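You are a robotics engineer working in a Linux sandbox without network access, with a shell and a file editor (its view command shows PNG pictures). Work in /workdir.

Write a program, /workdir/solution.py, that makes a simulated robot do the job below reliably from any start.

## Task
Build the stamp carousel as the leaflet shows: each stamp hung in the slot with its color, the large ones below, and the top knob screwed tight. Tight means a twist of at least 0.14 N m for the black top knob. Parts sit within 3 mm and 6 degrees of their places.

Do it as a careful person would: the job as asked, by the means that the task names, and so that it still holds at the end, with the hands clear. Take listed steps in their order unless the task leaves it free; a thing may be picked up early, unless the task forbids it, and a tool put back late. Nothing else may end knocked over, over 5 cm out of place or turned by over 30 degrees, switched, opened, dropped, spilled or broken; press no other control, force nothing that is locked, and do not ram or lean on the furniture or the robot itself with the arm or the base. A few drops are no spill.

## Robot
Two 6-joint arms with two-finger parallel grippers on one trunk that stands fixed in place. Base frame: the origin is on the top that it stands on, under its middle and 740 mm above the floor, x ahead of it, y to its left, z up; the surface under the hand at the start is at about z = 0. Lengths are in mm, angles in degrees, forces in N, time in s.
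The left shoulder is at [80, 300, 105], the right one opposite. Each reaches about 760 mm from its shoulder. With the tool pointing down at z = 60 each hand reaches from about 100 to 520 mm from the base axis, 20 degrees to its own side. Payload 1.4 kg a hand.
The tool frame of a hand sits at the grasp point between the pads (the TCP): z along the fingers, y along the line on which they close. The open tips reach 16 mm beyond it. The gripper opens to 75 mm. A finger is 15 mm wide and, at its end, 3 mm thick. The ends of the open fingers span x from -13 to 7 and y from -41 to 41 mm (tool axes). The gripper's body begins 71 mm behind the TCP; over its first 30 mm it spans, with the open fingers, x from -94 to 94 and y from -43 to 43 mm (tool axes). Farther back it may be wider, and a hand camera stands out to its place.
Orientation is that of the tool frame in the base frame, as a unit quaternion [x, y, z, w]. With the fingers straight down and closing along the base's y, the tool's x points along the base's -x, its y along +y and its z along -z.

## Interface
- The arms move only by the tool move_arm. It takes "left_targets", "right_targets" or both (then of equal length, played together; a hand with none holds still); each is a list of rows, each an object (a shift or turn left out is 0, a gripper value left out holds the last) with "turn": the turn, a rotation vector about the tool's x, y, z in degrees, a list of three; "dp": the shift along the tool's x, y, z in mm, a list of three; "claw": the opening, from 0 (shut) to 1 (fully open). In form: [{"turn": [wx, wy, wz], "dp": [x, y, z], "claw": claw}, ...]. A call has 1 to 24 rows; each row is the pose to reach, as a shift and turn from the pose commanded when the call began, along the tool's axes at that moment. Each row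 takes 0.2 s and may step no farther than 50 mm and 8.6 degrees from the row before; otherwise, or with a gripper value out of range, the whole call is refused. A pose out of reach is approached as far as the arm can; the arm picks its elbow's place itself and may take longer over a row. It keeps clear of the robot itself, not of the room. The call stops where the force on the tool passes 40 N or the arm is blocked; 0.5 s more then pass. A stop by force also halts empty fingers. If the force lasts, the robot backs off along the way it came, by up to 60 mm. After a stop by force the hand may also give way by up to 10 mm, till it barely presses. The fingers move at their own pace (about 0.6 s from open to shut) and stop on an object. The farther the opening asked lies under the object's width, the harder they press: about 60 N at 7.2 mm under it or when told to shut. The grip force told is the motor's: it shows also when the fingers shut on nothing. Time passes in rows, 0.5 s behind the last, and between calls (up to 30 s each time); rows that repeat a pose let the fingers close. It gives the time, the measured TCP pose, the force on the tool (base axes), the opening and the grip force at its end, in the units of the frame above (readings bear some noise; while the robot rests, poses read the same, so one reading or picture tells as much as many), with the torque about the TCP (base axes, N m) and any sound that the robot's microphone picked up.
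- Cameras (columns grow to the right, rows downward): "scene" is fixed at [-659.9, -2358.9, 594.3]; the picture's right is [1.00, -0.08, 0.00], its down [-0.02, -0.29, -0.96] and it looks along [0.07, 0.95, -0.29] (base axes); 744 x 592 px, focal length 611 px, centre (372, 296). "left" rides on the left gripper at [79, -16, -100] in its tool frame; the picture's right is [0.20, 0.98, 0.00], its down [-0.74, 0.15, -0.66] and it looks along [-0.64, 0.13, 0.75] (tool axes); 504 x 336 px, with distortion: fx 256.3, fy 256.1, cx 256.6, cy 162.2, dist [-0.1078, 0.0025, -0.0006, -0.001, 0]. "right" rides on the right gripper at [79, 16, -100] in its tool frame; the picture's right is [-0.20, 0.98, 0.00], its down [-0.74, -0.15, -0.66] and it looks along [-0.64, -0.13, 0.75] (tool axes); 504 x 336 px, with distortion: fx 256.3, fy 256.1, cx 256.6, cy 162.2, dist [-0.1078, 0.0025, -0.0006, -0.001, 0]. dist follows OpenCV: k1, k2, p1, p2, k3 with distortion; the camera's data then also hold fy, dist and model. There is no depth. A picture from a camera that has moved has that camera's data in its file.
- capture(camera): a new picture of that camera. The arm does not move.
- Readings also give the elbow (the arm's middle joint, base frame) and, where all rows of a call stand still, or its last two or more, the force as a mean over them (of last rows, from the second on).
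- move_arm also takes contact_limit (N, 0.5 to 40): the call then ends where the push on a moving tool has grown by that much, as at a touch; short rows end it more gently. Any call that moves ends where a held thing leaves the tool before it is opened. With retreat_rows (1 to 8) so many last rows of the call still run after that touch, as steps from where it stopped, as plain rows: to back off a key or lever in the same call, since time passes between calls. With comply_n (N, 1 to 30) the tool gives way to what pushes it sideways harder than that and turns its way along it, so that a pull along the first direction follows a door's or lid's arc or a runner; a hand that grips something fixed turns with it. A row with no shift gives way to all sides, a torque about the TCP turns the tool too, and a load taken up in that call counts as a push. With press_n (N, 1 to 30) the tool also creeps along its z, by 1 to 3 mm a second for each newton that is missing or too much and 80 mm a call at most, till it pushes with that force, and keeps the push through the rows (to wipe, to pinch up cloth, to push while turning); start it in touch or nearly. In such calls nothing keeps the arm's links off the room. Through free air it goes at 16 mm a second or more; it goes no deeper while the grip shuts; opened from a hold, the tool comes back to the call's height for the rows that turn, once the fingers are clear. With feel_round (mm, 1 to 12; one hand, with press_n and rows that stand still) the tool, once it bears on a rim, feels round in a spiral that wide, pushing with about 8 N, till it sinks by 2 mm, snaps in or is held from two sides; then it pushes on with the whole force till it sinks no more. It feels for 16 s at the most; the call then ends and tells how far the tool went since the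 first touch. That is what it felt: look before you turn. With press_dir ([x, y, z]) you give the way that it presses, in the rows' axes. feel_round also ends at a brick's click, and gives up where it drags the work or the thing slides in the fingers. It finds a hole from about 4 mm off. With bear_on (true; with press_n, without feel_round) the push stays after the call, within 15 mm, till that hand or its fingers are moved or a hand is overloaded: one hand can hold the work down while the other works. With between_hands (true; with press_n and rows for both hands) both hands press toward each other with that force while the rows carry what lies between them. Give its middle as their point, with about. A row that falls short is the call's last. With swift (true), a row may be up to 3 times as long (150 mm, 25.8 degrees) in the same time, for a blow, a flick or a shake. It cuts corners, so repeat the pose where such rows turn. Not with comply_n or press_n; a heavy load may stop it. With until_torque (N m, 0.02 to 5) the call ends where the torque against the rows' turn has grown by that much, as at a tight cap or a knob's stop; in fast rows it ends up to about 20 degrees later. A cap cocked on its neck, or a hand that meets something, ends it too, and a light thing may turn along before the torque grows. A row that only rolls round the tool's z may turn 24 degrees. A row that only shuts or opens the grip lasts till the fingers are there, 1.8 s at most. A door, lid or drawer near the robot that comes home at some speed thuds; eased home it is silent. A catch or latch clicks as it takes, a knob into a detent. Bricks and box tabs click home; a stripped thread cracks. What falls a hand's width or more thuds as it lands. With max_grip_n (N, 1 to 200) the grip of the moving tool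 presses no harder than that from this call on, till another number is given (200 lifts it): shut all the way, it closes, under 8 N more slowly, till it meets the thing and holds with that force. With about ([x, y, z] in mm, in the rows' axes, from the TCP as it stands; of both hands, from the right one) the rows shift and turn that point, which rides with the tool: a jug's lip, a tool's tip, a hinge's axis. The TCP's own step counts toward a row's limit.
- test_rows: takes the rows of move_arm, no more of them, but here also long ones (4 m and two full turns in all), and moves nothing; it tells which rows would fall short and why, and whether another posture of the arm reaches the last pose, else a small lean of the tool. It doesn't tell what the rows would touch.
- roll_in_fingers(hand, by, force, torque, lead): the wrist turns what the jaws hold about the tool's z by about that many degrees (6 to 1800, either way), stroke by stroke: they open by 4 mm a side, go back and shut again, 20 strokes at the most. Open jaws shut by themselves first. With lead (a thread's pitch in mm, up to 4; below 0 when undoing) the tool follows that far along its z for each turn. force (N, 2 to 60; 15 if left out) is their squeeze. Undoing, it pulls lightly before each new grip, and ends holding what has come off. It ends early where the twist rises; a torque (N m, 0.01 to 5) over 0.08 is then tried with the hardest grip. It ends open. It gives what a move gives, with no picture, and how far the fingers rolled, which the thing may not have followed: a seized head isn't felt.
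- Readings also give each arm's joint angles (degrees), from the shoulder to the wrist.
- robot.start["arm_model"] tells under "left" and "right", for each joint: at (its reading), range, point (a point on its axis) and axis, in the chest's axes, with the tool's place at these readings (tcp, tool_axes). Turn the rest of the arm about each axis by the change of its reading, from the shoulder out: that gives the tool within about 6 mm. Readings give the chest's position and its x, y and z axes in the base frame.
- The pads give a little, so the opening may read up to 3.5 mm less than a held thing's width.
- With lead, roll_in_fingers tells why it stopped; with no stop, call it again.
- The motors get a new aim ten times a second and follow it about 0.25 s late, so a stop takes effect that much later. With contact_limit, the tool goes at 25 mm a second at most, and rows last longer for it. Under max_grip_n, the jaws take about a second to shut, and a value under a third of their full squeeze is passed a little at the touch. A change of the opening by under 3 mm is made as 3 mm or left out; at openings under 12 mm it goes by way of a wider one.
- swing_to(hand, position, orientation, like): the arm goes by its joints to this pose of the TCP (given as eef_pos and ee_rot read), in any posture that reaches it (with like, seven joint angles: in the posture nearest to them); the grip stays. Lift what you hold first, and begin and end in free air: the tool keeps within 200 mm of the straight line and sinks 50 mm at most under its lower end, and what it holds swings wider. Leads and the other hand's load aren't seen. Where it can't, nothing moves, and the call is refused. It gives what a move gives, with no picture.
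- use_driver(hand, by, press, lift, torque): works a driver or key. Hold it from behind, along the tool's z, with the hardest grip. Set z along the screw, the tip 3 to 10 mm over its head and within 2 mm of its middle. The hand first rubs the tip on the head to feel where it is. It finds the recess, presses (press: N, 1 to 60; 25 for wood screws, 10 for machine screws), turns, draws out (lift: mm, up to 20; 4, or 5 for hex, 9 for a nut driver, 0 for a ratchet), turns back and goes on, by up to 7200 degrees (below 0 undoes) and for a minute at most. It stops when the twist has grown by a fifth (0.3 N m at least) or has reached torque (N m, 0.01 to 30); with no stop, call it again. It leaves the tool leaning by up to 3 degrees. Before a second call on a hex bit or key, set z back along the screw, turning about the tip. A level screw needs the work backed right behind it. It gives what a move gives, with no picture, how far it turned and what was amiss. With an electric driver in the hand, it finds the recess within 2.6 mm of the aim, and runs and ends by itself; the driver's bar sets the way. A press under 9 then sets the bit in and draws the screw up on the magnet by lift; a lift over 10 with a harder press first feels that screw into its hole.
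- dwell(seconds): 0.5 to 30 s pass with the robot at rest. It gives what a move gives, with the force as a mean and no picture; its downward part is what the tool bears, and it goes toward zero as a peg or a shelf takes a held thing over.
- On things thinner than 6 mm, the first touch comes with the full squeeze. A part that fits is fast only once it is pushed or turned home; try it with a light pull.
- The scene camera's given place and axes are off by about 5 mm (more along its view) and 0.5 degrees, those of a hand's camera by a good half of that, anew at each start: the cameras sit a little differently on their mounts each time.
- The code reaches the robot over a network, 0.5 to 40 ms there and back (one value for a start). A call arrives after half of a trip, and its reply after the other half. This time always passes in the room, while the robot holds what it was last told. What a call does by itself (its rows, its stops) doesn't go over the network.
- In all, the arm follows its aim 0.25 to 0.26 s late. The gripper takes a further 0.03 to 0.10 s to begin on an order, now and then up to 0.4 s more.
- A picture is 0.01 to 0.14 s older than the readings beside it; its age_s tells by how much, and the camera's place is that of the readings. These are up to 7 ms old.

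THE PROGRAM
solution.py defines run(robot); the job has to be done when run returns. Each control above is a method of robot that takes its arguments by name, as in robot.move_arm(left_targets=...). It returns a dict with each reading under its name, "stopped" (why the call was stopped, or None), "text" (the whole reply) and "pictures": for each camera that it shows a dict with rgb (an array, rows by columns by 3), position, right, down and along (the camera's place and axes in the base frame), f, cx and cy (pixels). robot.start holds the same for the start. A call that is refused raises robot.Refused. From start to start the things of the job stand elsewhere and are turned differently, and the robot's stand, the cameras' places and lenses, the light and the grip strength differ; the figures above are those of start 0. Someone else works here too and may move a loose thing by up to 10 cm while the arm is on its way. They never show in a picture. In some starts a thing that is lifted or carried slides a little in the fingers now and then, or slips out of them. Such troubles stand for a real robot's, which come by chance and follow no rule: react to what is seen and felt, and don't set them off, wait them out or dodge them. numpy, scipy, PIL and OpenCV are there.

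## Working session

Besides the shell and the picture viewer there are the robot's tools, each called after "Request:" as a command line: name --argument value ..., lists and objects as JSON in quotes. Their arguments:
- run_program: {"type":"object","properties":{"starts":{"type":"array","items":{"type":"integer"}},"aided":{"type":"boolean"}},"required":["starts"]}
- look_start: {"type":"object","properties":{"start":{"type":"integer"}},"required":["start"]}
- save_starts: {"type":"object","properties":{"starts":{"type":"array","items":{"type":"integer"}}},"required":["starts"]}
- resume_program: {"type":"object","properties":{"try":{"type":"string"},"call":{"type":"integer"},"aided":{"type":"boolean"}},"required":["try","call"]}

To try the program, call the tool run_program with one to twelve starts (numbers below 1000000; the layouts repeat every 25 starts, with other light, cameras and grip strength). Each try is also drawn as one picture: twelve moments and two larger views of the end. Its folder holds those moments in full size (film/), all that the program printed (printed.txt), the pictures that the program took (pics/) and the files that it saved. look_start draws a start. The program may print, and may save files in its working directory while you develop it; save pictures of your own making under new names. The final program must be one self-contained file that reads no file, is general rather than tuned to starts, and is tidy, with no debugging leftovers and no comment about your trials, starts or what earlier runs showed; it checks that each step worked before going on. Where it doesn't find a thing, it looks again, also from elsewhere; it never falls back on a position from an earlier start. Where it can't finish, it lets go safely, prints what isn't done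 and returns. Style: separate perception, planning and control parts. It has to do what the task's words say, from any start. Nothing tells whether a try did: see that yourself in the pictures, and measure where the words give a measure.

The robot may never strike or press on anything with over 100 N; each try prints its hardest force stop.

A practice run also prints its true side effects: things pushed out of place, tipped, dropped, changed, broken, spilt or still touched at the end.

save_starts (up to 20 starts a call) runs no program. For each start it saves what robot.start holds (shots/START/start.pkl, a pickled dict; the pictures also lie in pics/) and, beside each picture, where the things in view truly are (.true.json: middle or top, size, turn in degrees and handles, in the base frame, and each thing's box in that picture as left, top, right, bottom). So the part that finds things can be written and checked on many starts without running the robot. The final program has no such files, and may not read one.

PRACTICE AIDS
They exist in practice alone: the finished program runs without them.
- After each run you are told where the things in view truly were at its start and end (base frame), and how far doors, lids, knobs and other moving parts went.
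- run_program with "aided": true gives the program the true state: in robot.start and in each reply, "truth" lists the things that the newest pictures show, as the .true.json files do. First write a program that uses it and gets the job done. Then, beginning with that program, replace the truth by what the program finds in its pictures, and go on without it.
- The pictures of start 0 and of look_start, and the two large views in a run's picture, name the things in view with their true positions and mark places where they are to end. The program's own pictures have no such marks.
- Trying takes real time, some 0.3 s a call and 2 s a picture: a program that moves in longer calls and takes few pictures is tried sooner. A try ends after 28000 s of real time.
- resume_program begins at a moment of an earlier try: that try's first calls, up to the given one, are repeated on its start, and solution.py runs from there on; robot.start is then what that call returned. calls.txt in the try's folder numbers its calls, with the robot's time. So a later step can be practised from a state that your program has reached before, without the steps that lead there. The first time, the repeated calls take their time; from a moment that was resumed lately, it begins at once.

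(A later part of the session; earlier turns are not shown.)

```bash
cd /workdir; cat src/l_skills.py
```

```text
# ======================================================================================
# Control: what the hands can do. Each skill checks its result and raises Trouble otherwise.
# ======================================================================================

class Hands:
    """Moving, looking, taking and leaving."""

    def __init__(self, robot):
        self.robot, self.scene = robot, Scene()
        self.arms = {hand: Arm(robot, hand, model) for hand, model in self.scene.map.models.items()}
        self.planner, self.active = Planner(self.scene, self.arms), None

    def look(self, arm, reply=None):
        picture = (reply or self.robot.capture(camera=arm.hand))["pictures"][arm.hand]
        return View(picture, arm.model, arm.joints, arm.sense, arm.opening)

    def drive(self, arm, joints, end):
        if arm is not self.active:
            self.active = arm
            arm.synchronize()
        route = self.planner.route(arm, joints) if joint_room(joints) > 0.5 else None
        if route is None:
            raise Trouble("no clear way")
        arm.follow(route, end=end)

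    def park(self, arm):
        if abs(arm.joints - parked(arm.hand)).max() > 6:
            self.drive(arm, parked(arm.hand), "roughly")

    def travel(self, arm, tool, end="rest"):
        """Brings the tool to a pose through free air, with the other arm out of the way."""
        self.park(self.arms[OTHER[arm.hand]])
        self.planner.last = (arm.hand, tool)
        self.drive(arm, arm.model.joints(tool), end)

    def look_from(self, hand, tool):
        arm = self.arms[hand]
        if arm.opening > 2 * SHUT:
            arm.grip(SHUT)
        self.travel(arm, tool, "roughly")
        return self.look(arm)

    def look_closely(self, point, facing=None):
        """A close picture of a point, each time from another side."""
        view = self.look_from(*self.planner.close_look(point, facing))
        self.planner.shun()
        return view

    def has_hold(self, arm, part):
        return -3.5 < arm.opening - GRIPS[part.kind].width < (5.5 if lean_of(part.pose) > 45 else 3.5)

    def close_on(self, arm, part, pose):
        """Grips the part that is at this pose."""
        grip = GRIPS[part.kind]
        arm.grip(0, grip.force)
        if not self.has_hold(arm, part):
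            arm.grip(grip.narrow_opening)
            raise Trouble(f"the fingers missed the {part}")
        offset = inverse(arm.pose) @ pose
        part.place = Attached(arm, shifted(offset, apply(offset, [grip.height * UP])[0] * [0, -1, 0]))
        part.fitted, arm.friction.payload = False, grip.weight

    def look_at_held(self, arm, part, shape=None):
        """A picture in which the part's seat in the fingers has been measured anew."""
        view = self.look(arm)
        if not self.has_hold(arm, part):
            raise Trouble(f"the {part} left the fingers")
        if not part.askew:
            self.scene.measure_held(view, part, shape)
        return view

    def release(self, arm, opening):
        self.scene.settle(self.scene.held_by(arm))
        arm.friction.payload = 0.0
        arm.grip(opening)

    def notice_loss(self, arm):
        """Tells whether the arm has just lost what it held."""
        part = self.scene.held_by(arm)
        if part and not self.has_hold(arm, part):
            self.release(arm, GRIPS[part.kind].narrow_opening)
            return True
        return False

    @contextmanager
    def way_out(self, arm, *poses):
        """Leaves a narrow place through these poses if something goes wrong in it."""
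        try:
            yield
        except Trouble:
            if self.notice_loss(arm):
                poses = [shifted(arm.pose, max(poses[-1][2, 3] - arm.pose[2, 3], 15) * UP)]
            arm.slide(*poses, end="roughly")
            raise

    def look_down_way(self, arm, tool, way):
        """Looks at the table under the tool's pose from as high on the way up as shows it."""
        slant, rise = WAYS[way][:2]
        poses = lifted(tool, slant, np.linspace(rise, min(rise, 27), 4))
        sights = apply(inverse(poses @ arm.model.mount), [tool[:3, 3] * [1, 1, 0]])[:, 0]
        arm.slide(poses[np.argmax(np.r_[-sights[:-1, 1] < 0.56 * sights[:-1, 2], True])], speed=20)
        return self.look(arm)

    def confirm(self, view, part):
        """The pose of a resting part in this picture; if it is not there, it is sought in it."""
        self.scene.review(view, skip=part)
        pose = part.pose if view.model.hides(view.joints, part.centre) else self.scene.measure(view, part)
        if pose is None:
            part.lost = not self.scene.refind([view], part, 125, 0.66)
            raise Trouble(f"the {part} is not where it was")
        return pose

    def confirm_from_elsewhere(self, part):
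        """Checks on a part that the taking arm will hide from its own camera, if any hand can see it."""
        try:
            view = self.look_closely(part.centre)
        except Trouble:
            return
        self.confirm(view, part)

    def take(self, step):
        arm, part = self.arms[step.hand], step.part
        slant, rise = WAYS[step.way][:2]
        if arm.model.hides(arm.model.joints(lifted(step.pose @ step.grasp, slant, np.array([20, rise]))), part.centre).any():
            self.confirm_from_elsewhere(part)
        arm.grip(GRIPS[part.kind].opening)
        self.travel(arm, lifted(step.pose @ step.grasp, slant, rise), "roughly")
        pose = self.confirm(self.look_down_way(arm, step.pose @ step.grasp, step.way), part)
        if gap(pose, step.pose)[1] > 25:
            raise Trouble(f"the {part} faces another way")
        tool = pose @ step.grasp
        self.planner.last = (arm.hand, tool)
        part.taken.append((arm.hand, step.grasp))
        with self.way_out(arm, lifted(tool, slant, rise)):
            arm.assure(lifted(tool, slant, rise * DOWN_AND_UP))
            arm.slide(lifted(tool, slant, min(rise, 20)), tool)
            if gap(arm.pose, tool)[0] > 2:
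                arm.slide(tool)
            if gap(arm.pose, tool)[0] > (8 if part.lying else 4.5):
                raise Trouble(f"the fingers did not get round the {part}")
            self.close_on(arm, part, pose)
            arm.slide(lifted(tool, slant, rise), speed=16, end="roughly")
        self.look_at_held(arm, part)

    def leave(self, step):
        arm, part = self.arms[step.hand], step.part
        slant, rise = WAYS[step.way][:2]
        self.travel(arm, lifted(step.pose @ step.grasp, slant, rise), "roughly")
        self.scene.review(self.look_at_held(arm, part))
        if self.scene.is_taken(step.pose[:3, 3], room=part.shape.radius + 4):
            raise Trouble("the place is not free")
        tool = min((step.pose @ turn @ inverse(part.place.offset) for turn in standing(0, 0, 0, [0, 180])),
                   key=lambda tool: gap(tool, arm.pose)[1])
        self.planner.last = (arm.hand, tool)
        with self.way_out(arm, lifted(tool, slant, rise)):
            arm.assure(lifted(tool, slant, rise * DOWN_AND_UP))
            arm.slide(lifted(tool, slant, rise), lifted(tool, slant, 8), speed=16, end="roughly")
            arm.slide(shifted(tool, -2 * UP), speed=4, end="touch")
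            if part.pose[2, 3] > step.pose[2, 3] + 3:
                raise Trouble(f"the {part} did not come down to the table")
            self.release(arm, GRIPS[part.kind].opening)
            self.confirm(self.look_down_way(arm, tool, step.way), part)
        arm.slide(lifted(tool, slant, rise), speed=20, end="roughly")

    def drag(self, step):
        """Draws a toppled part along the table with the shut fingers pressed on it, and looks where it is then."""
        arm, part = self.arms[step.hand], step.part
        start, end = part.pose @ step.grasp, step.pose @ step.grasp
        above = shifted(end, 2 * DRAG_HOVER * UP)
        arm.grip(SHUT)
        self.travel(arm, above)
        self.planner.last = (arm.hand, start)
        arm.assure(np.concatenate([between(a, b, np.linspace(0, 1, 6)) for a, b in ((above, start), (start, end))]))
        with self.way_out(arm, above):
            arm.slide(shifted(end, DRAG_HOVER * UP), shifted(start, DRAG_HOVER * UP))
            arm.slide(shifted(start, -5 * UP), speed=4, end="push")
            arm.slide(shifted(end, -5 * UP), speed=5, end="touch")
        arm.slide(above, end="roughly")
        part.place = Place(step.pose, part.place.rest)
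        self.confirm(self.look_closely(part.centre), part)


class Fitter(Hands):
    """Putting parts on the post, hanging stamps and screwing the knob."""

    def __init__(self, robot):
        super().__init__(robot)
        self.post_shifts = {hand: np.zeros(2) for hand in SIDES}

    def feel_for_post(self, arm, part, tool_at):
        """Stirs the part lightly on the post's tip, each time where the post is likeliest, until it slips on."""
        spots = self.scene.pose[:2, 3] + self.post_shifts[arm.hand] + table_grid((-9, 9.1), (-9, 9.1), 0.5)[..., :2]
        odds = (1 + np.sum((spots - spots.mean((0, 1))) ** 2, -1) / 5) ** -1.5
        spiral = (direction(np.arange(0, 721, 45)) * np.linspace(0, 4, 17)[:, None] + 2.5 * arm.behind)[:, :2]
        for attempt in range(24):
            spot = spots[least(-cv2.GaussianBlur(odds, (0, 0), 2))]
            arm.slide(tool_at(spot, POST_TOP + 8), tool_at(spot, POST_TOP + 3), speed=5)
            tried = part.pose[:2, 3]
            arm.slide(tool_at(spot, POST_TOP), *(tool_at(spot + shift, POST_TOP - 6) for shift in spiral),
                      tool_at(spot + spiral[0], POST_TOP - 9), speed=2.5, end="push")
            caught = part.pose[2, 3] < POST_TOP - 1.2 and self.is_caught(arm, part)
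            if caught and (part.kind != "knob" or self.takes_thread(arm, part)):
                self.post_shifts[arm.hand] = part.pose[:2, 3] - self.scene.pose[:2, 3]
                return
            odds *= 1 - 0.65 * np.exp(-np.sum((spots - tried) ** 2, -1) / 5)
            arm.slide(tool_at(spot, POST_TOP + 8), speed=5, end="touch")
            self.look_at_held(arm, part)
        raise Trouble(f"the {part} did not go on the post")

    def is_caught(self, arm, part):
        """Whether the post keeps the part from being moved sideways."""
        middle, reached = arm.pose, []
        for shift in (6, -6):
            arm.slide(middle @ standing(0, shift), speed=4, end="push")
            reached.append(part.pose[:3, 3])
        arm.slide(shifted(middle, np.mean(reached, 0) - (middle @ part.place.offset)[:3, 3]), speed=4, end="touch")
        return np.linalg.norm(reached[0] - reached[1]) < 6

    def takes_thread(self, arm, knob):
        """Gives the knob a first turn; tells whether the thread then holds it against a light pull."""
        self.screw(arm, knob, knob.pose, -55, 5)
        start = arm.pose
        arm.slide(shifted(start, 7 * UP), speed=3, end="push")
        arm.relax()
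        return arm.pose[2, 3] - start[2, 3] < 3.5

    def lower(self, arm, part, lowest):
        """Leads a part down the post. Lest it jam, the hand keeps a little behind, and more so after a jam."""
        goal, jams = shifted(arm.pose, arm.behind), 0
        while jams < 3:
            height = part.pose[2, 3]
            drop = min(height - lowest + 1, 12 + POST_TOP - height, 45)
            goal[2, 3] = arm.pose[2, 3] - drop
            arm.slide(goal, speed=7, end="touch")
            miss = arm.pose[:3, 3] - goal[:3, 3]
            if miss[2] > 7:
                jams += 1
                goal = shifted(goal, arm.behind * (-3 if jams == 2 else 1) + (miss[2] + 4) * UP)
                arm.slide(goal, speed=5, end="touch")
            elif height - drop < lowest:
                return
            else:
                goal = shifted(goal, miss / 2)

    def thread(self, step):
        arm, part, yaw, lowest = self.arms[step.hand], step.part, yaw_of(step.pose), step.pose[2, 3]

        def tool_at(spot, height):
            return standing(*spot, height, yaw) @ inverse(part.place.offset)

        self.travel(arm, tool_at(self.scene.pose[:2, 3], POST_HOVER))
        self.look_at_held(arm, part)
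        above = arm.pose
        with self.way_out(arm, above):
            self.feel_for_post(arm, part, tool_at)
            if part.kind == "knob":
                above = shifted(arm.pose, 25 * UP)
            else:
                self.lower(arm, part, lowest)
                self.look_at_held(arm, part)
                if part.pose[2, 3] > min(lowest + 15, POST_TOP - 8):
                    raise Trouble(f"the {part} sticks on the post")
            self.release(arm, GRIPS[part.kind].opening)
            if part.kind not in WHEELS:
                part.fitted = self.scene.measure_threaded(self.look(arm), part)
        arm.slide(above, speed=20, end="roughly")

    def inspect(self, part):
        """Looks whether a part that was let go on the post sits at its place."""
        for attempt in range(3):
            view = self.look_closely(part.centre)
            part.fitted = (self.scene.measure_wheel if part.kind in WHEELS else self.scene.measure_threaded)(view, part)
            if part.fitted:
                return
        part.lost = True
        raise Trouble(f"the {part} is not on the post")

    def slot_tool(self, stamp, out, up):
        """The tool's pose at which the held stamp is that far out of its slot and above its seat."""
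        return self.scene.seat_of(stamp, out, up) @ inverse(stamp.place.offset)

    def look_at_slot(self, arm, stamp, out, up):
        """The twist from its seat to the stamp that is held about there, as a new picture shows them."""
        wheel = self.scene.wheel_for(stamp)
        view = self.look_at_held(arm, stamp, hung_shape(wheel.kind, out, up))
        if not self.scene.measure_wheel(view, wheel) and out > 0:
            raise Trouble("the wheel is not to be seen")
        return self.scene.miss_of(stamp)

    def hang(self, step):
        arm = self.arms[step.hand]
        self.travel(arm, self.slot_tool(step.part, *SLOT_HOVER), "roughly")
        self.insert(arm, step.part)

    def insert(self, arm, stamp):
        """Lines a held stamp up at the mouth of its slot, where all of it can be seen, and hangs it."""
        play = neck_play(self.scene.wheel_for(stamp).kind)
        with self.way_out(arm, self.slot_tool(stamp, *SLOT_HOVER)):
            for attempt in range(4):
                arm.slide(self.slot_tool(stamp, SLOT_MOUTH, play))
                miss = self.look_at_slot(arm, stamp, SLOT_MOUTH, play)
                if stamp.reversed:
                    stamp.note_label(0)
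                    raise Trouble(f"the label of the {stamp} faces inward")
                if abs(miss[0]) > 25 or abs(miss[5]) > 30:
                    raise Trouble(f"the slot of the {stamp} is elsewhere")
                if abs(miss[0]) < 4 and abs(miss[5]) < 8:
                    break
        with self.way_out(arm, self.slot_tool(stamp, SLOT_MOUTH, play), self.slot_tool(stamp, *SLOT_HOVER)):
            arm.slide(*(self.slot_tool(stamp, *where) for where in ((SLOT_MOUTH - 8, play), (5, play), SLOT_END)),
                      speed=5, end="touch")
        self.seat(arm, stamp)

    def seat(self, arm, stamp):
        """Sets down a stamp that is held over the end of its slot, and looks how it hangs."""
        play = neck_play(self.scene.wheel_for(stamp).kind)
        with self.way_out(arm, *(self.slot_tool(stamp, *where) for where in ((5, play), (SLOT_MOUTH, play), SLOT_HOVER))):
            miss = self.look_at_slot(arm, stamp, *SLOT_END)
            if abs(miss[0]) > 5 or abs(miss[1]) > 9:
                raise Trouble(f"the {stamp} is not in its slot")
            arm.slide(self.slot_tool(stamp, SLOT_END[0], 3), self.slot_tool(stamp, SLOT_END[0], 0), speed=3, end="touch")
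        self.release(arm, GRIPS[stamp.kind].narrow_opening)
        arm.slide(shifted(arm.pose, 28 * UP), end="roughly")
        try:
            view = self.look_from(*self.planner.side_look(stamp))
        except Trouble:
            view = self.look(arm)
        self.check_hung(view, stamp)

    def check_hung(self, view, stamp):
        """Tells whether the picture shows a stamp in its slot, and notes if it hangs well there."""
        seen = self.scene.measure_wheel(view, self.scene.wheel_for(stamp)) and self.scene.measure_hung(view, stamp)
        miss = self.scene.miss_of(stamp)
        straight = max(-miss[1] / 1.9, abs(miss[5]) / 3.6) < 1 + 0.15 * stamp.reseated
        stamp.fitted = seen and straight and not stamp.reversed
        return seen

    def turn(self, step):
        """Takes hold of a hanging stamp, leads the wheel round by it, and hangs it anew."""
        arm, stamp, wheel = self.arms[step.hand], step.part, self.scene.wheel_for(step.part)

        def grasp():
            return frame(self.scene.seat_of(stamp)[:3, :3], stamp.pose[:3, 3]) @ step.grasp

        arm.grip(GRIPS[stamp.kind].narrow_opening)
        self.travel(arm, shifted(grasp(), 28 * UP))
        if not self.check_hung(self.look(arm), stamp):
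            stamp.lost = not any(self.check_hung(self.look_closely(stamp.centre), stamp) for attempt in range(2))
            raise Trouble(f"the {stamp} was not to be seen in its slot")
        if stamp.fitted and not step.angle:
            return
        stamp.reseated += not step.angle
        with self.way_out(arm, shifted(grasp(), 28 * UP)):
            arm.slide(shifted(grasp(), 20 * UP), grasp())
            self.close_on(arm, stamp, stamp.pose)
        post, angles = self.scene.pose, np.linspace(0, step.angle, int(abs(step.angle) / 5) + 1)
        turns = post @ standing(0, 0, 0, angles) @ inverse(post)
        arc = turns @ self.slot_tool(stamp, *SLOT_LEAD) if step.angle else ()
        try:
            arm.slide(*arc, turns[-1] @ self.slot_tool(stamp, *SLOT_END), speed=12, end="touch")
        finally:
            turned_by = heading(stamp.centre - post[:3, 3]) - self.planner.slot_heading(stamp)
            wheel.place.offset = standing(0, 0, 0, turned_by) @ wheel.place.offset
            free = self.planner.has_passage(arm.hand, wheel, self.planner.slot_heading(stamp))
            (self.insert if free else self.seat)(arm, stamp)

    def screw(self, arm, knob, pose, angle, pace):
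        """Turns the knob held at this pose, pace degrees a row; tells the angle made and if it resisted."""
        start, before = inverse(knob.place.offset), yaw_of(knob.pose)
        angles = np.linspace(0, angle, int(abs(angle) / pace) + 2)[1:]
        poses = standing(*pose[:2, 3], pose[2, 3] - 1 + PITCH * angles / 360, before + angles) @ start
        try:
            arm.push_through(arm.joints_along(poses), until_torque=0.17)
            resisted = False
        except Stopped:
            resisted = True
        return wrap(yaw_of(knob.pose) - before), resisted

    def twist_harder(self, arm, knob, idle):
        """Leans on the knob in small steps; tells the torque beyond that of turning it freely."""
        start, torque = knob.pose, 0.0
        for angle in np.arange(1.5, 16, 1.5):
            arm.push_through(arm.joints_along((start @ standing(0, 0, 0, -angle) @ inverse(knob.place.offset))[None]))
            torque = max(torque, arm.torque - idle)
            if torque > 0.25:
                break
        return torque

    def tighten(self, knob):
        """Screws the knob down stroke by stroke until it resists with more than the torque asked for."""
        step, grip = self.planner.stroke(knob), GRIPS["knob"]
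        if step.cost == np.inf:
            raise Trouble("no hand can turn the knob")
        arm, idle = self.arms[step.hand], []
        arm.grip(grip.narrow_opening)
        self.travel(arm, shifted(standing(*knob.pose[:3, 3]) @ step.grasp, 28 * UP), "roughly")
        arm.slide(standing(*knob.pose[:3, 3]) @ step.grasp)
        while not knob.tight and len(idle) < 70:
            with self.way_out(arm, shifted(arm.pose, 28 * UP)):
                if not self.scene.measure_threaded(self.look(arm), knob):
                    knob.fitted = False
                    raise Trouble("the knob is not to be seen")
                pose = standing(*knob.pose[:3, 3])
                arm.slide(pose @ step.grasp)
                self.close_on(arm, knob, pose)
                try:
                    pace = 7 if pose[2, 3] > SEATS["knob"] + 3 else 3
                    angle, resisted = self.screw(arm, knob, pose, step.angle, pace)
                    if resisted and self.has_hold(arm, knob):
                        torque = self.twist_harder(arm, knob, np.median(idle or [0.14]))
                        knob.tight = torque > 0.19 and pose[2, 3] < SEATS["knob"] + 3
                    idle.append(arm.torque if not resisted else np.median(idle or [0.14]))
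                    arm.relax()
                finally:
                    self.release(arm, grip.narrow_opening)
                    knob.fitted = True
            if not knob.tight:
                arm.slide(*pose @ standing(0, 0, 0, np.linspace(angle, 0, 12)) @ step.grasp, speed=38)
        arm.slide(shifted(arm.pose, 28 * UP), end="roughly")
```

```bash
cd /workdir; cat src/g_space.py src/c_parts.py
```

```text
# ======================================================================================
# Planning: free space, routes and places to look from
# ======================================================================================

def balls(points, radius):
    return np.concatenate([points, np.broadcast_to(radius, points.shape[:-1])[..., None]], -1)


def hand_balls(hand, opening):
    """The fingers, gripper and camera as balls (x, y, z, radius) in the tool's frame."""
    pieces = [balls(box(np.linspace(-83, -3, 6), np.linspace(-40, 40, 6), [-73]), 12),
              balls(box((-69, -44, -19), (-26, 0, 26), [-102]), 27),
              balls(np.array([[22, 0, -116], [42, -5, -116], [62, -10, -116]]) * [1, SIDES[hand], 1], 14),
              balls(np.array([[87, -17 * SIDES[hand], -110]]), 27)]
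    for z in (14.5, 9, 2, -7, -18, -31, -45, -54):
        back, radius = np.interp(z, FINGER[:, 0], FINGER[:, 1]), np.interp(z, FINGER[:, 0], FINGER[:, 2]) / 2
        x = np.linspace(back + radius, FINGER_EDGE - radius, int((FINGER_EDGE - back) / (6 + radius)) + 1)
        pieces.append(balls(box(x, np.array([-1, 1]) * (opening / 2 + radius), [z]), radius))
    return np.concatenate(pieces)


def arm_balls(points):
    """Balls along the arm from the middle of the upper arm to the wrist's motor."""
    places = np.r_[0.5, 0.75, np.linspace(1, 2, 7), 2.5, 3, 4]
    return balls(np.maximum(1 - abs(places[:, None] - np.arange(5)), 0) @ points, 46)


def own_room(joints, hand):
    """The room between a hand and the base plates and upper arms, its own and the parked arm's.
    The robot stops the hand well short of them, at a room of about 7. The wrist also has to stay
    ahead of the axis on which the arm swivels, as the robot cannot steer it over that."""
    spheres = np.array([(-56, 0, -59, 67), (82, -18.5 * SIDES[hand], -120, 19), (-4.5, 52, -61, 20), (-4.5, -52, -61, 20),
                        (1, 41, -5, 13.5), (1, -41, -5, 13.5)])
    points, tools = links(joints)
    centres = apply(tools, spheres[:, :3])
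    other = OTHER[hand]
    plate, across, room = box([2], (-71, 71), [46]), (arm_base(other) - arm_base(hand))[:3, 3], []
    for start, end, radius in ((*plate, 37.5), (points[:, None, 0], points[:, None, 1], 46),
                               (*plate + across, 47), (*links(parked(other))[0][:2] + across, 52)):
        share = np.clip(np.sum((centres - start) * (end - start), -1) / np.sum((end - start) ** 2, -1), 0, 1)
        room.append(np.linalg.norm(centres - start - share[..., None] * (end - start), axis=-1) - spheres[:, 3] - radius)
    return np.minimum(7 + np.min(room, (0, 2)) / 2, np.sum(points[:, 3] * direction(joints[:, 0]), -1) - 30)


@dataclass
class Bench:
    """The bounds of the work: its sides, the leaflets that lean back from a line in front and end
    on the left, and the edge beyond which other work lies flat on the table to the right."""
    sides: tuple
    front: float = 540.0
    leaflets_end: float = np.inf
    other_work: float = -np.inf

    def room(self, x, y, z):
        ahead = np.maximum(0.88 * (self.front + 0.5 * z - x), y - self.leaflets_end)
        beside = np.minimum(y - self.sides[0], self.sides[1] - y)
        return np.minimum(np.minimum(ahead, beside), np.maximum(y - self.other_work, z - 32))


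class Space:
    """What an arm has to keep clear of: upright columns, the robot's body, the bench's bounds and a floor."""

    FAR, TIP_GRACE = 30.0, 11.0

    def __init__(self, model, columns, bench, floor=0.0):
        self.model, self.bench, self.floor = model, bench, floor
        self.columns = np.array(columns, np.float32)

    def around(self, spheres):
        """The clearance, up to FAR, of each set of balls in a stack."""
        x, y, z, radius = np.moveaxis(spheres.astype(np.float32), -1, 0)
        free = np.minimum((np.minimum(self.bench.room(x, y, z), body_room(x, y, z)) - radius).min(-1), self.FAR)
        low = np.stack([(axis - radius).min(-1) for axis in (x, y, z)], -1)[:, None] - self.FAR
        high = np.stack([(axis + radius).max(-1) for axis in (x, y, z)], -1)[:, None] + self.FAR
        cx, cy, size, bottom, top = self.columns.T
        close = np.all((low < np.c_[cx + size, cy + size, top]) & (high > np.c_[cx - size, cy - size, bottom]), -1)
        for index in np.flatnonzero(close.any(0)):
            near = close[:, index]
            beside = np.hypot(x[near] - cx[index], y[near] - cy[index]) - size[index]
            beyond = np.maximum(bottom[index] - z[near], z[near] - top[index])
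            distance = np.hypot(np.maximum(beside, 0), np.maximum(beyond, 0))
            distance += np.minimum(np.maximum(beside, beyond), 0) - radius[near]
            free[near] = np.minimum(free[near], distance.min(-1))
        return free

    def rooms(self, joints, opening, load=None):
        """For each setting of the joints: the room around the arm and the points that it carries,
        and their height. The fingertips count as higher than they are, as they have to reach down."""
        free, height = np.full((2, len(joints)), -99.0)
        local = hand_balls(self.model.hand, opening)
        valid = np.flatnonzero(joint_room(joints) > 0.5)
        for some in np.split(valid, np.arange(500, len(valid), 500)) if len(valid) else ():
            points, tools = self.model.links(joints[some])
            hand = balls(apply(tools, local[:, :3]), local[:, 3])
            height[some] = np.min(hand[..., 2] - local[:, 3] + self.TIP_GRACE * (local[:, 2] > -10), -1)
            free[some] = np.min([self.around(hand), self.around(arm_balls(points)),
                                 own_room(joints[some], self.model.hand)], 0)
            if load is not None:
                carried = apply(tools, load)
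                height[some] = np.minimum(height[some], carried[..., 2].min(-1))
                free[some] = np.minimum(free[some], self.around(balls(carried, 0)))
        return free, height

    def clearance(self, joints, opening):
        free, height = self.rooms(joints, opening)
        return np.minimum(free, height - self.floor)

    def costs(self, tools, opening):
        """For each sequence of tool poses: how awkward it is, and infinity where it is not possible."""
        joints = self.model.joints(tools)
        room = joint_ease(joints).min(-1)
        free = np.zeros(room.shape)
        free[room > 3] = self.clearance(joints[room > 3].reshape(-1, 6), opening).reshape(-1, tools.shape[-3]).min(1)
        costs = 7 * np.clip(1 - room / 15, 0, 1) ** 4 + 4 * np.clip(1 - free / 14, 0, 1) ** 2
        costs += np.sum((abs(joints[..., 4:]).max(-2) / [80, 160]) ** 2, -1)
        return np.where(free > 3, costs, np.inf)


def joint_ease(joints):
    """The joints' room to their limits, where a stretched elbow counts as a limit too."""
    return np.minimum(joint_room(joints), np.nan_to_num((joints[..., 2] - FOREARM_BEND) ** 2 / 60, nan=-90))


def joint_line(start, goal):
    return np.linspace(start, goal, int(abs(goal - start) @ JOINT_LEVERS / 22) + 2)


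def find_route(space, start, goal, opening, load=None, margin=22.0):
    """A clear path of the joints, or None. Trees grow from both ends, mostly upward, until they meet."""
    tightest, lowest = space.rooms(np.array([start, goal]), opening, load)
    places = links(np.array([start, goal]))[1][:, :3, 3]

    def farthest(a, b):
        """How far the line from a to b is clear. Near the ends, room and height need only grow."""
        line = joint_line(a, b)[1:]
        away = np.linalg.norm(links(line)[1][:, None, :3, 3] - places, axis=2)
        free, height = space.rooms(line, opening, load)
        clear = ((free >= np.minimum(margin, (tightest - 1.5 + 0.15 * away).min(1)))
                 & (height >= np.minimum(space.floor + margin, (lowest - 3 + 0.2 * away).min(1))))
        return b if clear.all() else line[clear.argmin() - 2] if clear.argmin() > 1 else None

    def grow(branches, target):
        branch = min(branches, key=lambda branch: np.linalg.norm((branch[-1] - target) * JOINT_LEVERS))
        tip = farthest(branch[-1], target)
        if tip is not None:
            branches.append(branch + [tip])
        return tip

    def shortened(stops):
        stops = [a + (b - a) * share for a, b in zip(stops, stops[1:]) for share in (0, 0.33, 0.67)] + [goal]
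        path, at = [start], 0
        while at < len(stops) - 1:
            at = next((to for to in range(len(stops) - 1, at, -1) if farthest(stops[at], stops[to]) is stops[to]), at + 1)
            path.extend(joint_line(path[-1], stops[at])[1:])
        return np.array(path[1:])

    chance, trees = np.random.default_rng(0), ([[start]], [[goal]])
    if farthest(start, goal) is goal:
        return joint_line(start, goal)[1:]
    for attempt in range(200):
        side = attempt % 2
        target = trees[side][chance.integers(len(trees[side]))][-1] + chance.uniform(8, 40) * chance.normal(
            [0, -0.7, -0.2, -0.3, 0, 0], [0.6, 0.6, 0.7, 0.6, 0.3, 0.4])
        tip = grow(trees[side], np.clip(target, JOINT_LOW + 4, JOINT_HIGH - 4))
        if tip is not None and grow(trees[1 - side], tip) is tip:
            return shortened(trees[0][-1] + trees[1][-1][-2::-1])
    return None


def high_lookouts():
    """Settings of the joints that hold the hand above the tallest thing of the kit."""
    ahead = solve_joints(np.array([tool_pose((reach, 0, 265), 0, tilt)
                                   for reach, tilt in ((230, 29), (310, 29), (390, 33), (470, 47))]))
    turns = [(swivel, 0, 0, 0, sway, roll) for swivel in range(-90, 91, 15) for sway in (-25, 0, 25)
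             for roll in (-110, -60, 0, 60, 110)]
    return (ahead[:, None] + np.array(turns)).reshape(-1, 6)


def choose_lookouts(space, view, points, need, most):
    """Lookouts that together show each point as often as is needed, and the need that is left."""
    settings = high_lookouts()
    settings = settings[space.clearance(settings, SHUT) > 22]
    quality = sight_quality(view, space.model.camera(settings), points)
    chosen = []
    while len(chosen) < most and len(settings):
        gains = np.minimum(quality, need).sum(1)
        best = gains.argmax()
        if gains[best] < 0.015 * len(points):
            break
        chosen.append(settings[best])
        need = np.maximum(need - quality[best], 0)
        quality[abs(settings - settings[best]).max(1) < 28] = 0
    return sorted(chosen, key=lambda joints: (joints[5], joints[0])), need


# ======================================================================================
# The kit. A part's frame is on its axis, in its underside, with z up.
# ======================================================================================

@dataclass
class Solid:
    """A convex piece of a part. One without paint only hides what is behind it."""
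    points: np.ndarray
    paint: str

    def may_hide(self, other, eye):
        """Pieces are stacked along z, so the one on the eye's side of their border is in front."""
        low, high = self.points[:, 2].min(), self.points[:, 2].max()
        if low >= other.points[:, 2].max() - 0.01:
            return eye[2] > low
        return high <= other.points[:, 2].min() + 0.01 and eye[2] < high


@dataclass
class Mark:
    """An edge on a face: its points, the way out of its paint and the way the face looks."""
    points: np.ndarray
    outward: np.ndarray
    facing: np.ndarray
    paint: str


@dataclass
class Shape:
    """What can be seen of a part, the middle of its most striking piece, and what else is in the way."""
    solids: list
    marks: list
    middle: float
    discs: list = field(default_factory=list)

    @property
    def bulk(self):
        return [solid.points for solid in self.solids] + self.discs

    @property
    def points(self):
        return np.concatenate(self.bulk)

    def cloud(self):
        """Points all through the part, near enough together to stand for it in tests of room."""
        points = np.concatenate([(share * hull[:, None] + (1 - share) * hull).reshape(-1, 3)
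                                 for share in (1, 0.75, 0.5) for hull in self.bulk])
        return points[np.unique(points // max(9, self.radius / 5), axis=0, return_index=True)[1]]

    @property
    def radius(self):
        return np.linalg.norm(self.points[:, :2], axis=1).max()


def turned(paint, *rings, count=32):
    """A convex solid of revolution through the (radius, z) rings."""
    return Solid(np.concatenate([circle(radius, z, count) for radius, z in rings]), paint)


def ring(paint, radius, z, count=16, centre=(0.0, 0.0)):
    return Mark(circle(radius, z, count, centre), circle(1, 0, count), np.tile(UP, (count, 1)), paint)


def face_mark(paint, points, outward, facing):
    return Mark(points, *(np.tile(np.array(way, float), (len(points), 1)) for way in (outward, facing)), paint)


NECK, RUBBER_TOP, BLOCK_TOP, FLARE_TOP = 4.2, 3.0, 15.15, 21.0
BORE, PLATE_TOP, HUB_RADIUS, HUB_TOP = 4.5, 4.0, 12.0, 30.0
SLOT_HALF_WIDTH, SLOT_DEPTH, SEAT_INSET, DOT_RADIUS, DOT_INSET = 5.25, 23.25, 18.0, 8.5, 40.5
FOOT_RADIUS, FOOT_TOP, POST_RADIUS, POST_TOP, KNOB_START, PITCH = 60.0, 18.0, 4.0, 208.0, 204.0, 1.25


def stamp_shape(half_length, half_width, head_radius, head_bottom, close=False):
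    """A stamp with its label toward -y. Only close pictures tell the rubber and the label from the block."""
    def slab(paint, inset, *heights):
        return Solid(box(np.array([-1, 1]) * (half_length - 0.6 * inset), np.array([-1, 1]) * (half_width - inset),
                         heights), paint)

    top, end, face = head_bottom + 18.8, half_length - 1.65, [-half_width]
    handle = [turned("handle", (7.35, BLOCK_TOP), (NECK, FLARE_TOP)),
              turned("handle", (NECK, FLARE_TOP), (NECK, head_bottom)),
              turned("handle", (head_radius, head_bottom), (head_radius, top - 5.2),
                     (0.78 * head_radius, top - 1.7), (0.65 * head_radius, top))]
    if not close:
        return Shape([slab("wood", 0, 0, BLOCK_TOP)] + handle, [], head_bottom + 8)
    along, upward = np.linspace(1.3 - end, end - 1.3, int(half_length)), np.linspace(5.5, 11, 5)
    label = [face_mark("label", points, outward, (0, -1, 0)) for points, outward in (
        (box(along, face, [13.0]), UP), (box(along, face, [3.9]), -UP),
        (box([end], face, upward), (1, 0, 0)), (box([-end], face, upward), (-1, 0, 0)))]
    return Shape([slab("rubber", 0.7, 0, RUBBER_TOP), slab("wood", 0, RUBBER_TOP, BLOCK_TOP)] + handle, label,
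                 head_bottom + 8)


def wheel_shape(radius, slots):
    marks = [ring("bore", BORE, HUB_TOP), ring("plate", HUB_RADIUS, HUB_TOP, 24)]
    rim = direction(np.linspace(9, 360 / slots - 9, 12))
    flank = np.linspace(radius - SLOT_DEPTH + 5, radius - 7, 5)
    edges = np.concatenate([rim * radius, box(flank, [-SLOT_HALF_WIDTH], [0]), box(flank, [SLOT_HALF_WIDTH], [0]),
                            box([radius - SLOT_DEPTH], (-1.5, 0, 1.5), [0])]) + PLATE_TOP * UP
    outward = np.concatenate([rim, [[0, 1, 0]] * 5, [[0, -1, 0]] * 5, [[1, 0, 0]] * 3])
    for turn in rot(2, np.arange(slots) * 360 / slots):
        marks.append(ring("dot", DOT_RADIUS, PLATE_TOP, 16, turn[:2, 0] * (radius - DOT_INSET)))
        marks.append(Mark(edges @ turn.T, outward @ turn.T, np.tile(UP, (len(edges), 1)), "plate"))
    plate = turned("", (radius, 0), (radius, PLATE_TOP), (0.7 * radius, 0), (0.4 * radius, 0)).points
    return Shape([turned("", (HUB_RADIUS, PLATE_TOP), (HUB_RADIUS, HUB_TOP - 0.1))], marks, PLATE_TOP, [plate])


def tube_shape(paint, radius, height):
    return Shape([turned(paint, (radius, 0), (radius, height))], [ring("bore", BORE, height)], 0.6 * height)


STAMPS = {"large stamp": (18.5, 10.15, 11.2, 43.7), "small stamp": (12.1, 8.1, 9.25, 37.7)}
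WHEELS = {"large wheel": (88.0, 8), "small wheel": (70.0, 6)}
SHAPES = {**{kind: stamp_shape(*sizes) for kind, sizes in STAMPS.items()},
          **{kind: wheel_shape(*sizes) for kind, sizes in WHEELS.items()},
          "long sleeve": tube_shape("walnut", 11, 65), "short sleeve": tube_shape("walnut", 11, 45),
          "collar": tube_shape("brass", 14, 8),
          "knob": Shape([turned("black", (9, 0), (9, 15)), turned("black", (15, 15), (15, 26.3), (11.4, 29.3))], [], 22),
          "foot": Shape([turned("iron", (FOOT_RADIUS, 0), (FOOT_RADIUS, 8.4), (54, 10), (12, FOOT_TOP), count=64)],
                        [], 8, [turned("", (POST_RADIUS, FOOT_TOP), (POST_RADIUS, POST_TOP)).points])}
CLOSE_SHAPES = {**SHAPES, **{kind: stamp_shape(*sizes, close=True) for kind, sizes in STAMPS.items()}}
COLORS = {"red": (178, 50, 43), "orange": (211, 110, 36), "yellow": (211, 175, 41), "green": (67, 139, 65),
          "blue": (56, 84, 182), "teal": (50, 165, 160), "purple": (112, 66, 158), "pink": (229, 146, 177),
          "black": (40, 40, 40)}
LARGE_COLORS = ("red", "orange", "yellow", "green", "blue", "teal", "purple", "pink")
SMALL_COLORS = ("red", "orange", "yellow", "green", "blue", "black")
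PALETTES = {"large stamp": LARGE_COLORS, "large wheel": LARGE_COLORS,
            "small stamp": SMALL_COLORS, "small wheel": SMALL_COLORS}
COUNTS = {kind: len(PALETTES[kind]) if kind in STAMPS else 1 for kind in SHAPES}
# How far to the left of the post the neighbouring work ends.
OTHER_WORK = -378.0
# The leaflet: what goes on the post, in order, at which height, and which stamps a wheel carries.
SEATS = {"long sleeve": 18.0, "large wheel": 83.0, "short sleeve": 113.0, "small wheel": 158.0,
         "collar": 188.0, "knob": 196.0}
CARRIES = {"large wheel": "large stamp", "small wheel": "small stamp"}


def toppled(kind, spin, balance):
    """A part on its side with its middle over the origin: turned by spin about its axis, then tipped
    until the point of its axis at the height balance is as low as it gets."""
    shape = SHAPES[kind]
    poses = frame(rot(1, np.arange(60, 120, 0.5)) @ rot(2, spin)) @ standing(0, 0, -shape.middle)
    poses = shifted(poses, -apply(poses, shape.points)[..., 2].min(1)[:, None] * UP)
    return poses[np.argmin(apply(poses, [balance * UP])[:, 0, 2])]


LYING = {**{kind: [toppled(kind, spin, 24) for spin in (0, 90)] for kind in STAMPS},
         **{kind: [toppled(kind, 0, 24)] for kind in ("long sleeve", "short sleeve")},
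         "knob": [toppled("knob", 0, balance) for balance in (10, 20)] + [frame(rot(1, 180), 29.3 * UP)]}


def rests_of(kind):
    """The ways in which a part can rest on the table, the two upright ones first."""
    return [rest @ turn for rest in [np.eye(4), *LYING.get(kind, ())] for turn in standing(0, 0, 0, [0, 180])]


def slot_pose(wheel, angle, out=0.0, up=0.0):
    """A stamp in the frame of a wheel of this kind: in the slot at that angle, its label outward."""
    radius, head_bottom = WHEELS[wheel][0], STAMPS[CARRIES[wheel]][3]
    return standing(0, 0, 0, angle) @ standing(radius - SEAT_INSET + out, 0, PLATE_TOP - head_bottom + up, 90)


def hung_shape(wheel, out=0.0, up=0.0):
    """A stamp at its slot, with the plate that hides some of it."""
    stamp = CLOSE_SHAPES[CARRIES[wheel]]
    plate = Solid(apply(inverse(slot_pose(wheel, 0, out, up)), SHAPES[wheel].discs[0]), "")
    return Shape(stamp.solids + [plate], stamp.marks, stamp.middle)
```

```bash
cd /workdir; cat src/b_arm.py src/a_geometry.py; cat mk.sh; cat dev/w9.py dev/w10.py
```

```text
# ======================================================================================
# The arms. Joints are counted so that both arms are alike, each in the frame of its base.
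# ======================================================================================

SIDES, OTHER = {"left": 1, "right": -1}, {"left": "right", "right": "left"}
JOINT_LOW = np.array([-148.0, -88.0, 2.0, -88.0, -88.0, -118.0])
JOINT_HIGH = np.array([148.0, 118.0, 175.0, 88.0, 88.0, 118.0])
JOINT_LEVERS = np.array([7, 7, 6, 4, 4, 2.5])
SHOULDER = np.array([20.0, 0.0, 105.0])
UPPER_ARM, FOREARM, FOREARM_BEND, WRIST = 264.0, 252.24, 13.76, 74.0
TOOL_OFFSET, WRIST_MOTOR = np.array([44.0, 0.0, 166.3]), np.array([-64.0, 0.0, -9.0])
FULL_OPENING, SHUT = 75.0, 3.0
# A finger, layer by layer in the tool's frame: z, its least x and its thickness.
FINGER = np.array([(-64, -56, 26), (-45, -58, 21.5), (-12, -29, 7.5), (1.5, -17, 5.2), (16, -3, 2.7)])
FINGER_EDGE = 7.5


def arm_base(hand):
    return standing(60.0, 300.0 * SIDES[hand])


def parked(hand):
    return np.array([20.0 * SIDES[hand], -38, 100, 80, 0, 0])


def body_room(x, y, z):
    """The distance to the robot's fixed pieces: the arms' bases, and the mast with its stand."""
    def beyond(*axes):
        return np.sqrt(sum(np.maximum(axis, 0) ** 2 for axis in axes))

    base = arm_base("left")[:3, 3]
    return np.min([beyond(abs(x - base[0]) - 38, abs(abs(y) - base[1]) - 102, z - 68),
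                   beyond(np.hypot(x, y) - 55, z - 75), beyond(np.hypot(x + 42, y) - 56)], 0)


def links(joints):
    """The shoulder, elbow, forearm's end, wrist and the motor that sticks out of it, and the pose of the tool."""
    q = np.moveaxis(np.asarray(joints, float), -1, 0)
    swivel = rot(2, q[0])
    palm = swivel @ rot(1, q[1] + q[2] + q[3])
    shoulder = swivel @ SHOULDER
    elbow = shoulder + (swivel @ rot(1, q[1]))[..., 2] * UPPER_ARM
    knuckle = elbow + (swivel @ rot(1, q[1] + q[2] - FOREARM_BEND))[..., 2] * FOREARM
    wrist = knuckle + palm[..., 2] * WRIST
    rotation = palm @ rot(0, q[4]) @ rot(2, q[5])
    return (np.stack([shoulder, elbow, knuckle, wrist, wrist + palm @ WRIST_MOTOR], -2),
            frame(rotation, wrist + rotation @ TOOL_OFFSET))


def solve_joints(pose):
    """The joints for a pose of the tool, elbow up; NaN where the arm is too short."""
    wrist = pose[..., :3, 3] - pose[..., :3, :3] @ TOOL_OFFSET
    swivel = heading(wrist)
    turn = rot(2, -swivel) @ pose[..., :3, :3]
    pitch = np.arctan2(turn[..., 0, 2], turn[..., 2, 2]) / RAD % 360
    out = np.hypot(wrist[..., 0], wrist[..., 1]) - SHOULDER[0] - WRIST * np.sin(pitch * RAD)
    up = wrist[..., 2] - SHOULDER[2] - WRIST * np.cos(pitch * RAD)
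    cosine = (out ** 2 + up ** 2 - UPPER_ARM ** 2 - FOREARM ** 2) / (2 * UPPER_ARM * FOREARM)
    bend = np.arccos(np.where(abs(cosine) < 1, cosine, np.nan))
    lift = (np.arctan2(out, up) - np.arctan2(FOREARM * np.sin(bend), UPPER_ARM + FOREARM * cosine)) / RAD
    elbow = bend / RAD + FOREARM_BEND
    sway = np.arcsin(np.clip(-turn[..., 1, 2], -1, 1)) / RAD
    roll = np.arctan2(turn[..., 1, 0], turn[..., 1, 1]) / RAD
    return np.stack([swivel, lift, elbow, pitch - lift - elbow, sway, roll], -1)


def joint_room(joints):
    """How far the joints are from their nearest limit; negative where there is no solution."""
    return np.nan_to_num(np.minimum(joints - JOINT_LOW, JOINT_HIGH - joints).min(-1), nan=-90)


def gravity_load(joints, own=1.0, payload=0.0):
    """The torque in N m on each joint from the arm's own weight and from a payload in kg."""
    points, tool = links(joints)
    shoulder, elbow, knuckle, wrist = np.moveaxis(points, -2, 0)[:4]
    weights = [((shoulder + elbow) / 2, 1.2), ((elbow + knuckle) / 2, 1.0), (knuckle, 0.4), (wrist, 0.4),
               (wrist + 60 * tool[..., :3, 2], 0.6)]
    weights = [(centre, own * mass) for centre, mass in weights] + [(tool[..., :3, 3], payload)]
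    pitch_axis = rot(2, joints[..., 0])[..., 1]
    sway_axis = np.cross(pitch_axis, wrist - knuckle) / WRIST
    load = np.zeros(joints.shape)
    for joint, pivot, axis, first in ((1, shoulder, pitch_axis, 0), (2, elbow, pitch_axis, 1),
                                      (3, knuckle, pitch_axis, 3), (4, wrist, sway_axis, 4)):
        moment = sum((centre - pivot) * mass for centre, mass in weights[first:]) * 9.81e-3
        load[..., joint] = moment[..., 0] * axis[..., 1] - moment[..., 1] * axis[..., 0]
    return load


def finger_hulls(opening):
    corners = np.array([corner for z, back, thick in FINGER for corner in
                        ((back, 0, z), (back, 3, z), (FINGER_EDGE, 0, z), (FINGER_EDGE, thick, z))])
    return [(corners + [0, opening / 2, 0]) * [1, side, 1] for side in (-1, 1)]


def tool_pose(position, yaw, tilt):
    """The tool pointing down, then tilted toward the heading yaw; the jaws close level."""
    return frame(rot(2, yaw) @ rot(1, 180 - np.asarray(tilt, float)), position)


class ArmModel:
    """Where the tool and its camera truly are for given readings of the joints."""

    BASE, OFFSET, FLEX, PLAY, MOUNT = (slice(start, start + 6) for start in range(0, 30, 6))
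    USUAL = np.r_[np.zeros(12), 0, 0.04, 0.04, 0.3, 0.75, 0, -0.18, -0.05, -0.05, -0.05, -0.14, -0.1, np.zeros(6)]
    SPREAD = np.r_[15, 10, 5, 1.5, 1.5, 0.01, 2, 2, 2, 4, 3, 3, 0.001, 0.03, 0.03, 0.3, 0.4, 0.001,
                   0.08, 0.06, 0.06, 0.08, 0.08, 0.08, 2.5, 2.5, 2.5, 0.4, 0.4, 0.4]

    def __init__(self, hand, errors=USUAL):
        self.hand = hand
        self.revise(errors)

    def revise(self, errors):
        side = SIDES[self.hand]
        axes = np.c_[[0.203 * side, 0.979, 0], [-0.739, 0.152 * side, -0.656], [-0.642, 0.134 * side, 0.755]]
        mount = frame(Rotation.from_matrix(axes).as_matrix(), [79, -16 * side, -100])
        self.errors = errors
        self.base = arm_base(self.hand) @ from_twist(errors[self.BASE])
        self.mount = mount @ from_twist(errors[self.MOUNT])

    def _slip(self, joints, sense):
        errors = self.errors
        return errors[self.OFFSET] + errors[self.FLEX] * gravity_load(joints) + errors[self.PLAY] * sense

    def links(self, joints, sense=0.0):
        """sense is, for each joint, the way that its motor last pushed (-1 to 1)."""
        points, tool = links(joints + self._slip(joints, sense))
        return apply(self.base, points), self.base @ tool

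    def tool(self, joints, sense=0.0):
        return self.links(joints, sense)[1]

    def camera(self, joints, sense=0.0):
        return self.tool(joints, sense) @ self.mount

    def hides(self, joints, point):
        """Whether a shoulder or upper arm, its own or the parked arm's, is between the camera and a point."""
        points, tool = self.links(joints)
        other = apply(arm_base(OTHER[self.hand]), links(parked(OTHER[self.hand]))[0])
        eye, shares = (tool @ self.mount)[..., None, :3, 3], np.array([[5, 0], [4, 1], [3, 2], [2, 3]]) / 5
        centres, ray = np.concatenate([shares @ arm[..., :2, :] - eye for arm in (points, other)], -2), point - eye
        share = np.clip(np.sum(centres * ray, -1) / np.sum(ray ** 2, -1), 0, 1)
        return np.any(np.linalg.norm(centres - share[..., None] * ray, axis=-1) < [66, 48, 46, 46] * 2, -1)

    def joints(self, pose, sense=0.0):
        true = solve_joints(inverse(self.base) @ pose)
        return true - self._slip(true - self.errors[self.OFFSET], sense)
import copy
import functools
import itertools
from contextlib import contextmanager, suppress
from dataclasses import dataclass, field, replace

import cv2
import numpy as np
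from scipy.optimize import linear_sum_assignment
from scipy.spatial.transform import Rotation

# ======================================================================================
# Geometry. Lengths are in mm, angles in degrees; poses are 4 x 4 matrices (or stacks).
# ======================================================================================

RAD = np.pi / 180
UP = np.array([0.0, 0.0, 1.0])


def rot(axis, angle):
    """Rotation matrices about the axis 0, 1 or 2, for one angle or an array of them."""
    angle = np.asarray(angle, float) * RAD
    i, j = (axis + 1) % 3, (axis + 2) % 3
    matrix = np.zeros(angle.shape + (3, 3))
    matrix[..., axis, axis] = 1
    matrix[..., i, i] = matrix[..., j, j] = np.cos(angle)
    matrix[..., j, i] = np.sin(angle)
    matrix[..., i, j] = -np.sin(angle)
    return matrix


def frame(rotation=np.eye(3), position=(0.0, 0.0, 0.0)):
    rotation, position = np.asarray(rotation, float), np.asarray(position, float)
    pose = np.zeros(np.broadcast_shapes(rotation.shape[:-2], position.shape[:-1]) + (4, 4))
    pose[..., :3, :3] = rotation
    pose[..., :3, 3] = position
    pose[..., 3, 3] = 1
    return pose


def standing(x, y, z=0.0, yaw=0.0):
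    return frame(rot(2, yaw), np.stack(np.broadcast_arrays(x, y, z), -1))


def inverse(pose):
    back = np.swapaxes(pose[..., :3, :3], -1, -2)
    return frame(back, -(back @ pose[..., :3, 3:])[..., 0])


def apply(pose, points):
    """Points (n x 3) of a pose's frame in the parent frame, for each pose of a stack."""
    return np.asarray(points, float) @ np.swapaxes(pose[..., :3, :3], -1, -2) + pose[..., None, :3, 3]


def shifted(pose, shift):
    return frame(pose[..., :3, :3], pose[..., :3, 3] + shift)


def from_twist(twist):
    """The pose for a shift and a rotation vector, given as six numbers."""
    return frame(Rotation.from_rotvec(twist[..., 3:], degrees=True).as_matrix(), twist[..., :3])


def to_twist(pose):
    return np.concatenate([pose[..., :3, 3], Rotation.from_matrix(pose[..., :3, :3]).as_rotvec(degrees=True)], -1)


def gap(a, b):
    """Distance and angle between two poses."""
    twist = to_twist(inverse(a) @ b)
    return np.linalg.norm(twist[:3]), np.linalg.norm(twist[3:])


def between(a, b, shares):
    """Poses on the straight way from a to b."""
    return a @ from_twist(np.outer(shares, to_twist(inverse(a) @ b)))


def heading(vector):
    return np.arctan2(vector[..., 1], vector[..., 0]) / RAD


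def direction(angle):
    return rot(2, angle)[..., 0]


def yaw_of(pose):
    return heading(pose[..., :3, 0])


def lean_of(pose):
    return np.arccos(np.clip(pose[..., 2, 2], -1, 1)) / RAD


def wrap(angle, period=360):
    return (angle + period / 2) % period - period / 2


def unit(vectors):
    return vectors / np.maximum(np.linalg.norm(vectors, axis=-1, keepdims=True), 1e-9)


def circle(radius, z=0.0, count=32, centre=(0.0, 0.0)):
    return direction(np.arange(count) * 360 / count) * radius + [centre[0], centre[1], z]


def box(x, y, z):
    return np.array(list(itertools.product(x, y, z)), float)


def column(points):
    """The upright cylinder (x, y, radius, bottom, top) around the points."""
    centre = (points.min(0) + points.max(0)) / 2
    return np.r_[centre[:2], np.linalg.norm(points[:, :2] - centre[:2], axis=1).max(),
                 points[:, 2].min(), points[:, 2].max()]
#!/bin/bash
# mk.sh final | dev [resume.pkl]
cd /workdir
if [ "$1" = final ]; then cat src/[a-y]_*.py > solution.py; exit; fi
cat src/[a-y]_*.py dev/tail.py > dev/sol.py
echo "RESUME = ${2:+'$2'}${2:+ or }None" >> dev/sol.py

printf 'import sys\nsys.path.insert(0, "/workdir/dev")\nfrom sol import run\n' > solution.py
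from w5 import *
def endgrasps(p,skews=(90,)):
    rest=p.place.rest; pts=apply(rest,p.shape.points); cx=(pts[:,0].min()+pts[:,0].max())/2
    t=tool_pose(np.zeros(3),np.array([90,270])[:,None],np.array([-42,-34,-25,-15,0,15,28,35,42,50.])).reshape(-1,4,4)@frame(position=(-1,0,-12))
    return inverse(rest)@shifted(raised(t,apply(rest,[p.shape.middle*UP])[0,2],0),[cx,0,0])
def topdrag(j,p):
    pts=apply(p.pose,p.shape.cloud); top=apply(p.pose,[9*UP])[0]; top[2]=pts[:,2].max()
    for hand in j.planner.hands:
        sp=j.planner.space(hand,[p])
        base=tool_pose(top,HEADINGS[:,None],np.array([-30,-15,0,15,30,45.])).reshape(-1,4,4)@frame(position=(-2,0,-16))
        ok=sp.costs(np.stack([base,shifted(base,20*UP)],1),SHUT)<np.inf
        if ok.any(): return True
    return False
def all_hard():
    yield from hard()
    j=job_at('058_start617',345); yield '617',345,j,next(p for p in j.scene.parts if p.lying)
if __name__=='__main__':
  R=[]
  for run,n,j,p in all_hard():
    if j.planner.takes([p]): continue
    R.append([feasible(j,p,endgrasps(p),75),topdrag(j,p),rake(j,p)])
    print(run[-3:],str(p)[:12],where(j,p),R[-1])
  print(len(R),np.sum(np.array(R)>0,0))
from w9 import *
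for run,n,j,p in all_hard():
    if j.planner.takes([p]): continue
    t0=time.time(); st=j.planner.drag(p)
    if st.cost<np.inf:
        t=p.pose@st.grasp; print(run[-3:],str(p)[:12],where(j,p),st.hand,f'{st.cost:.1f}',(st.pose-p.pose)[:2,3].round(),t[:3,2].round(1),f'{time.time()-t0:.1f}s')
    else: print(run[-3:],str(p)[:12],where(j,p),'-')
```

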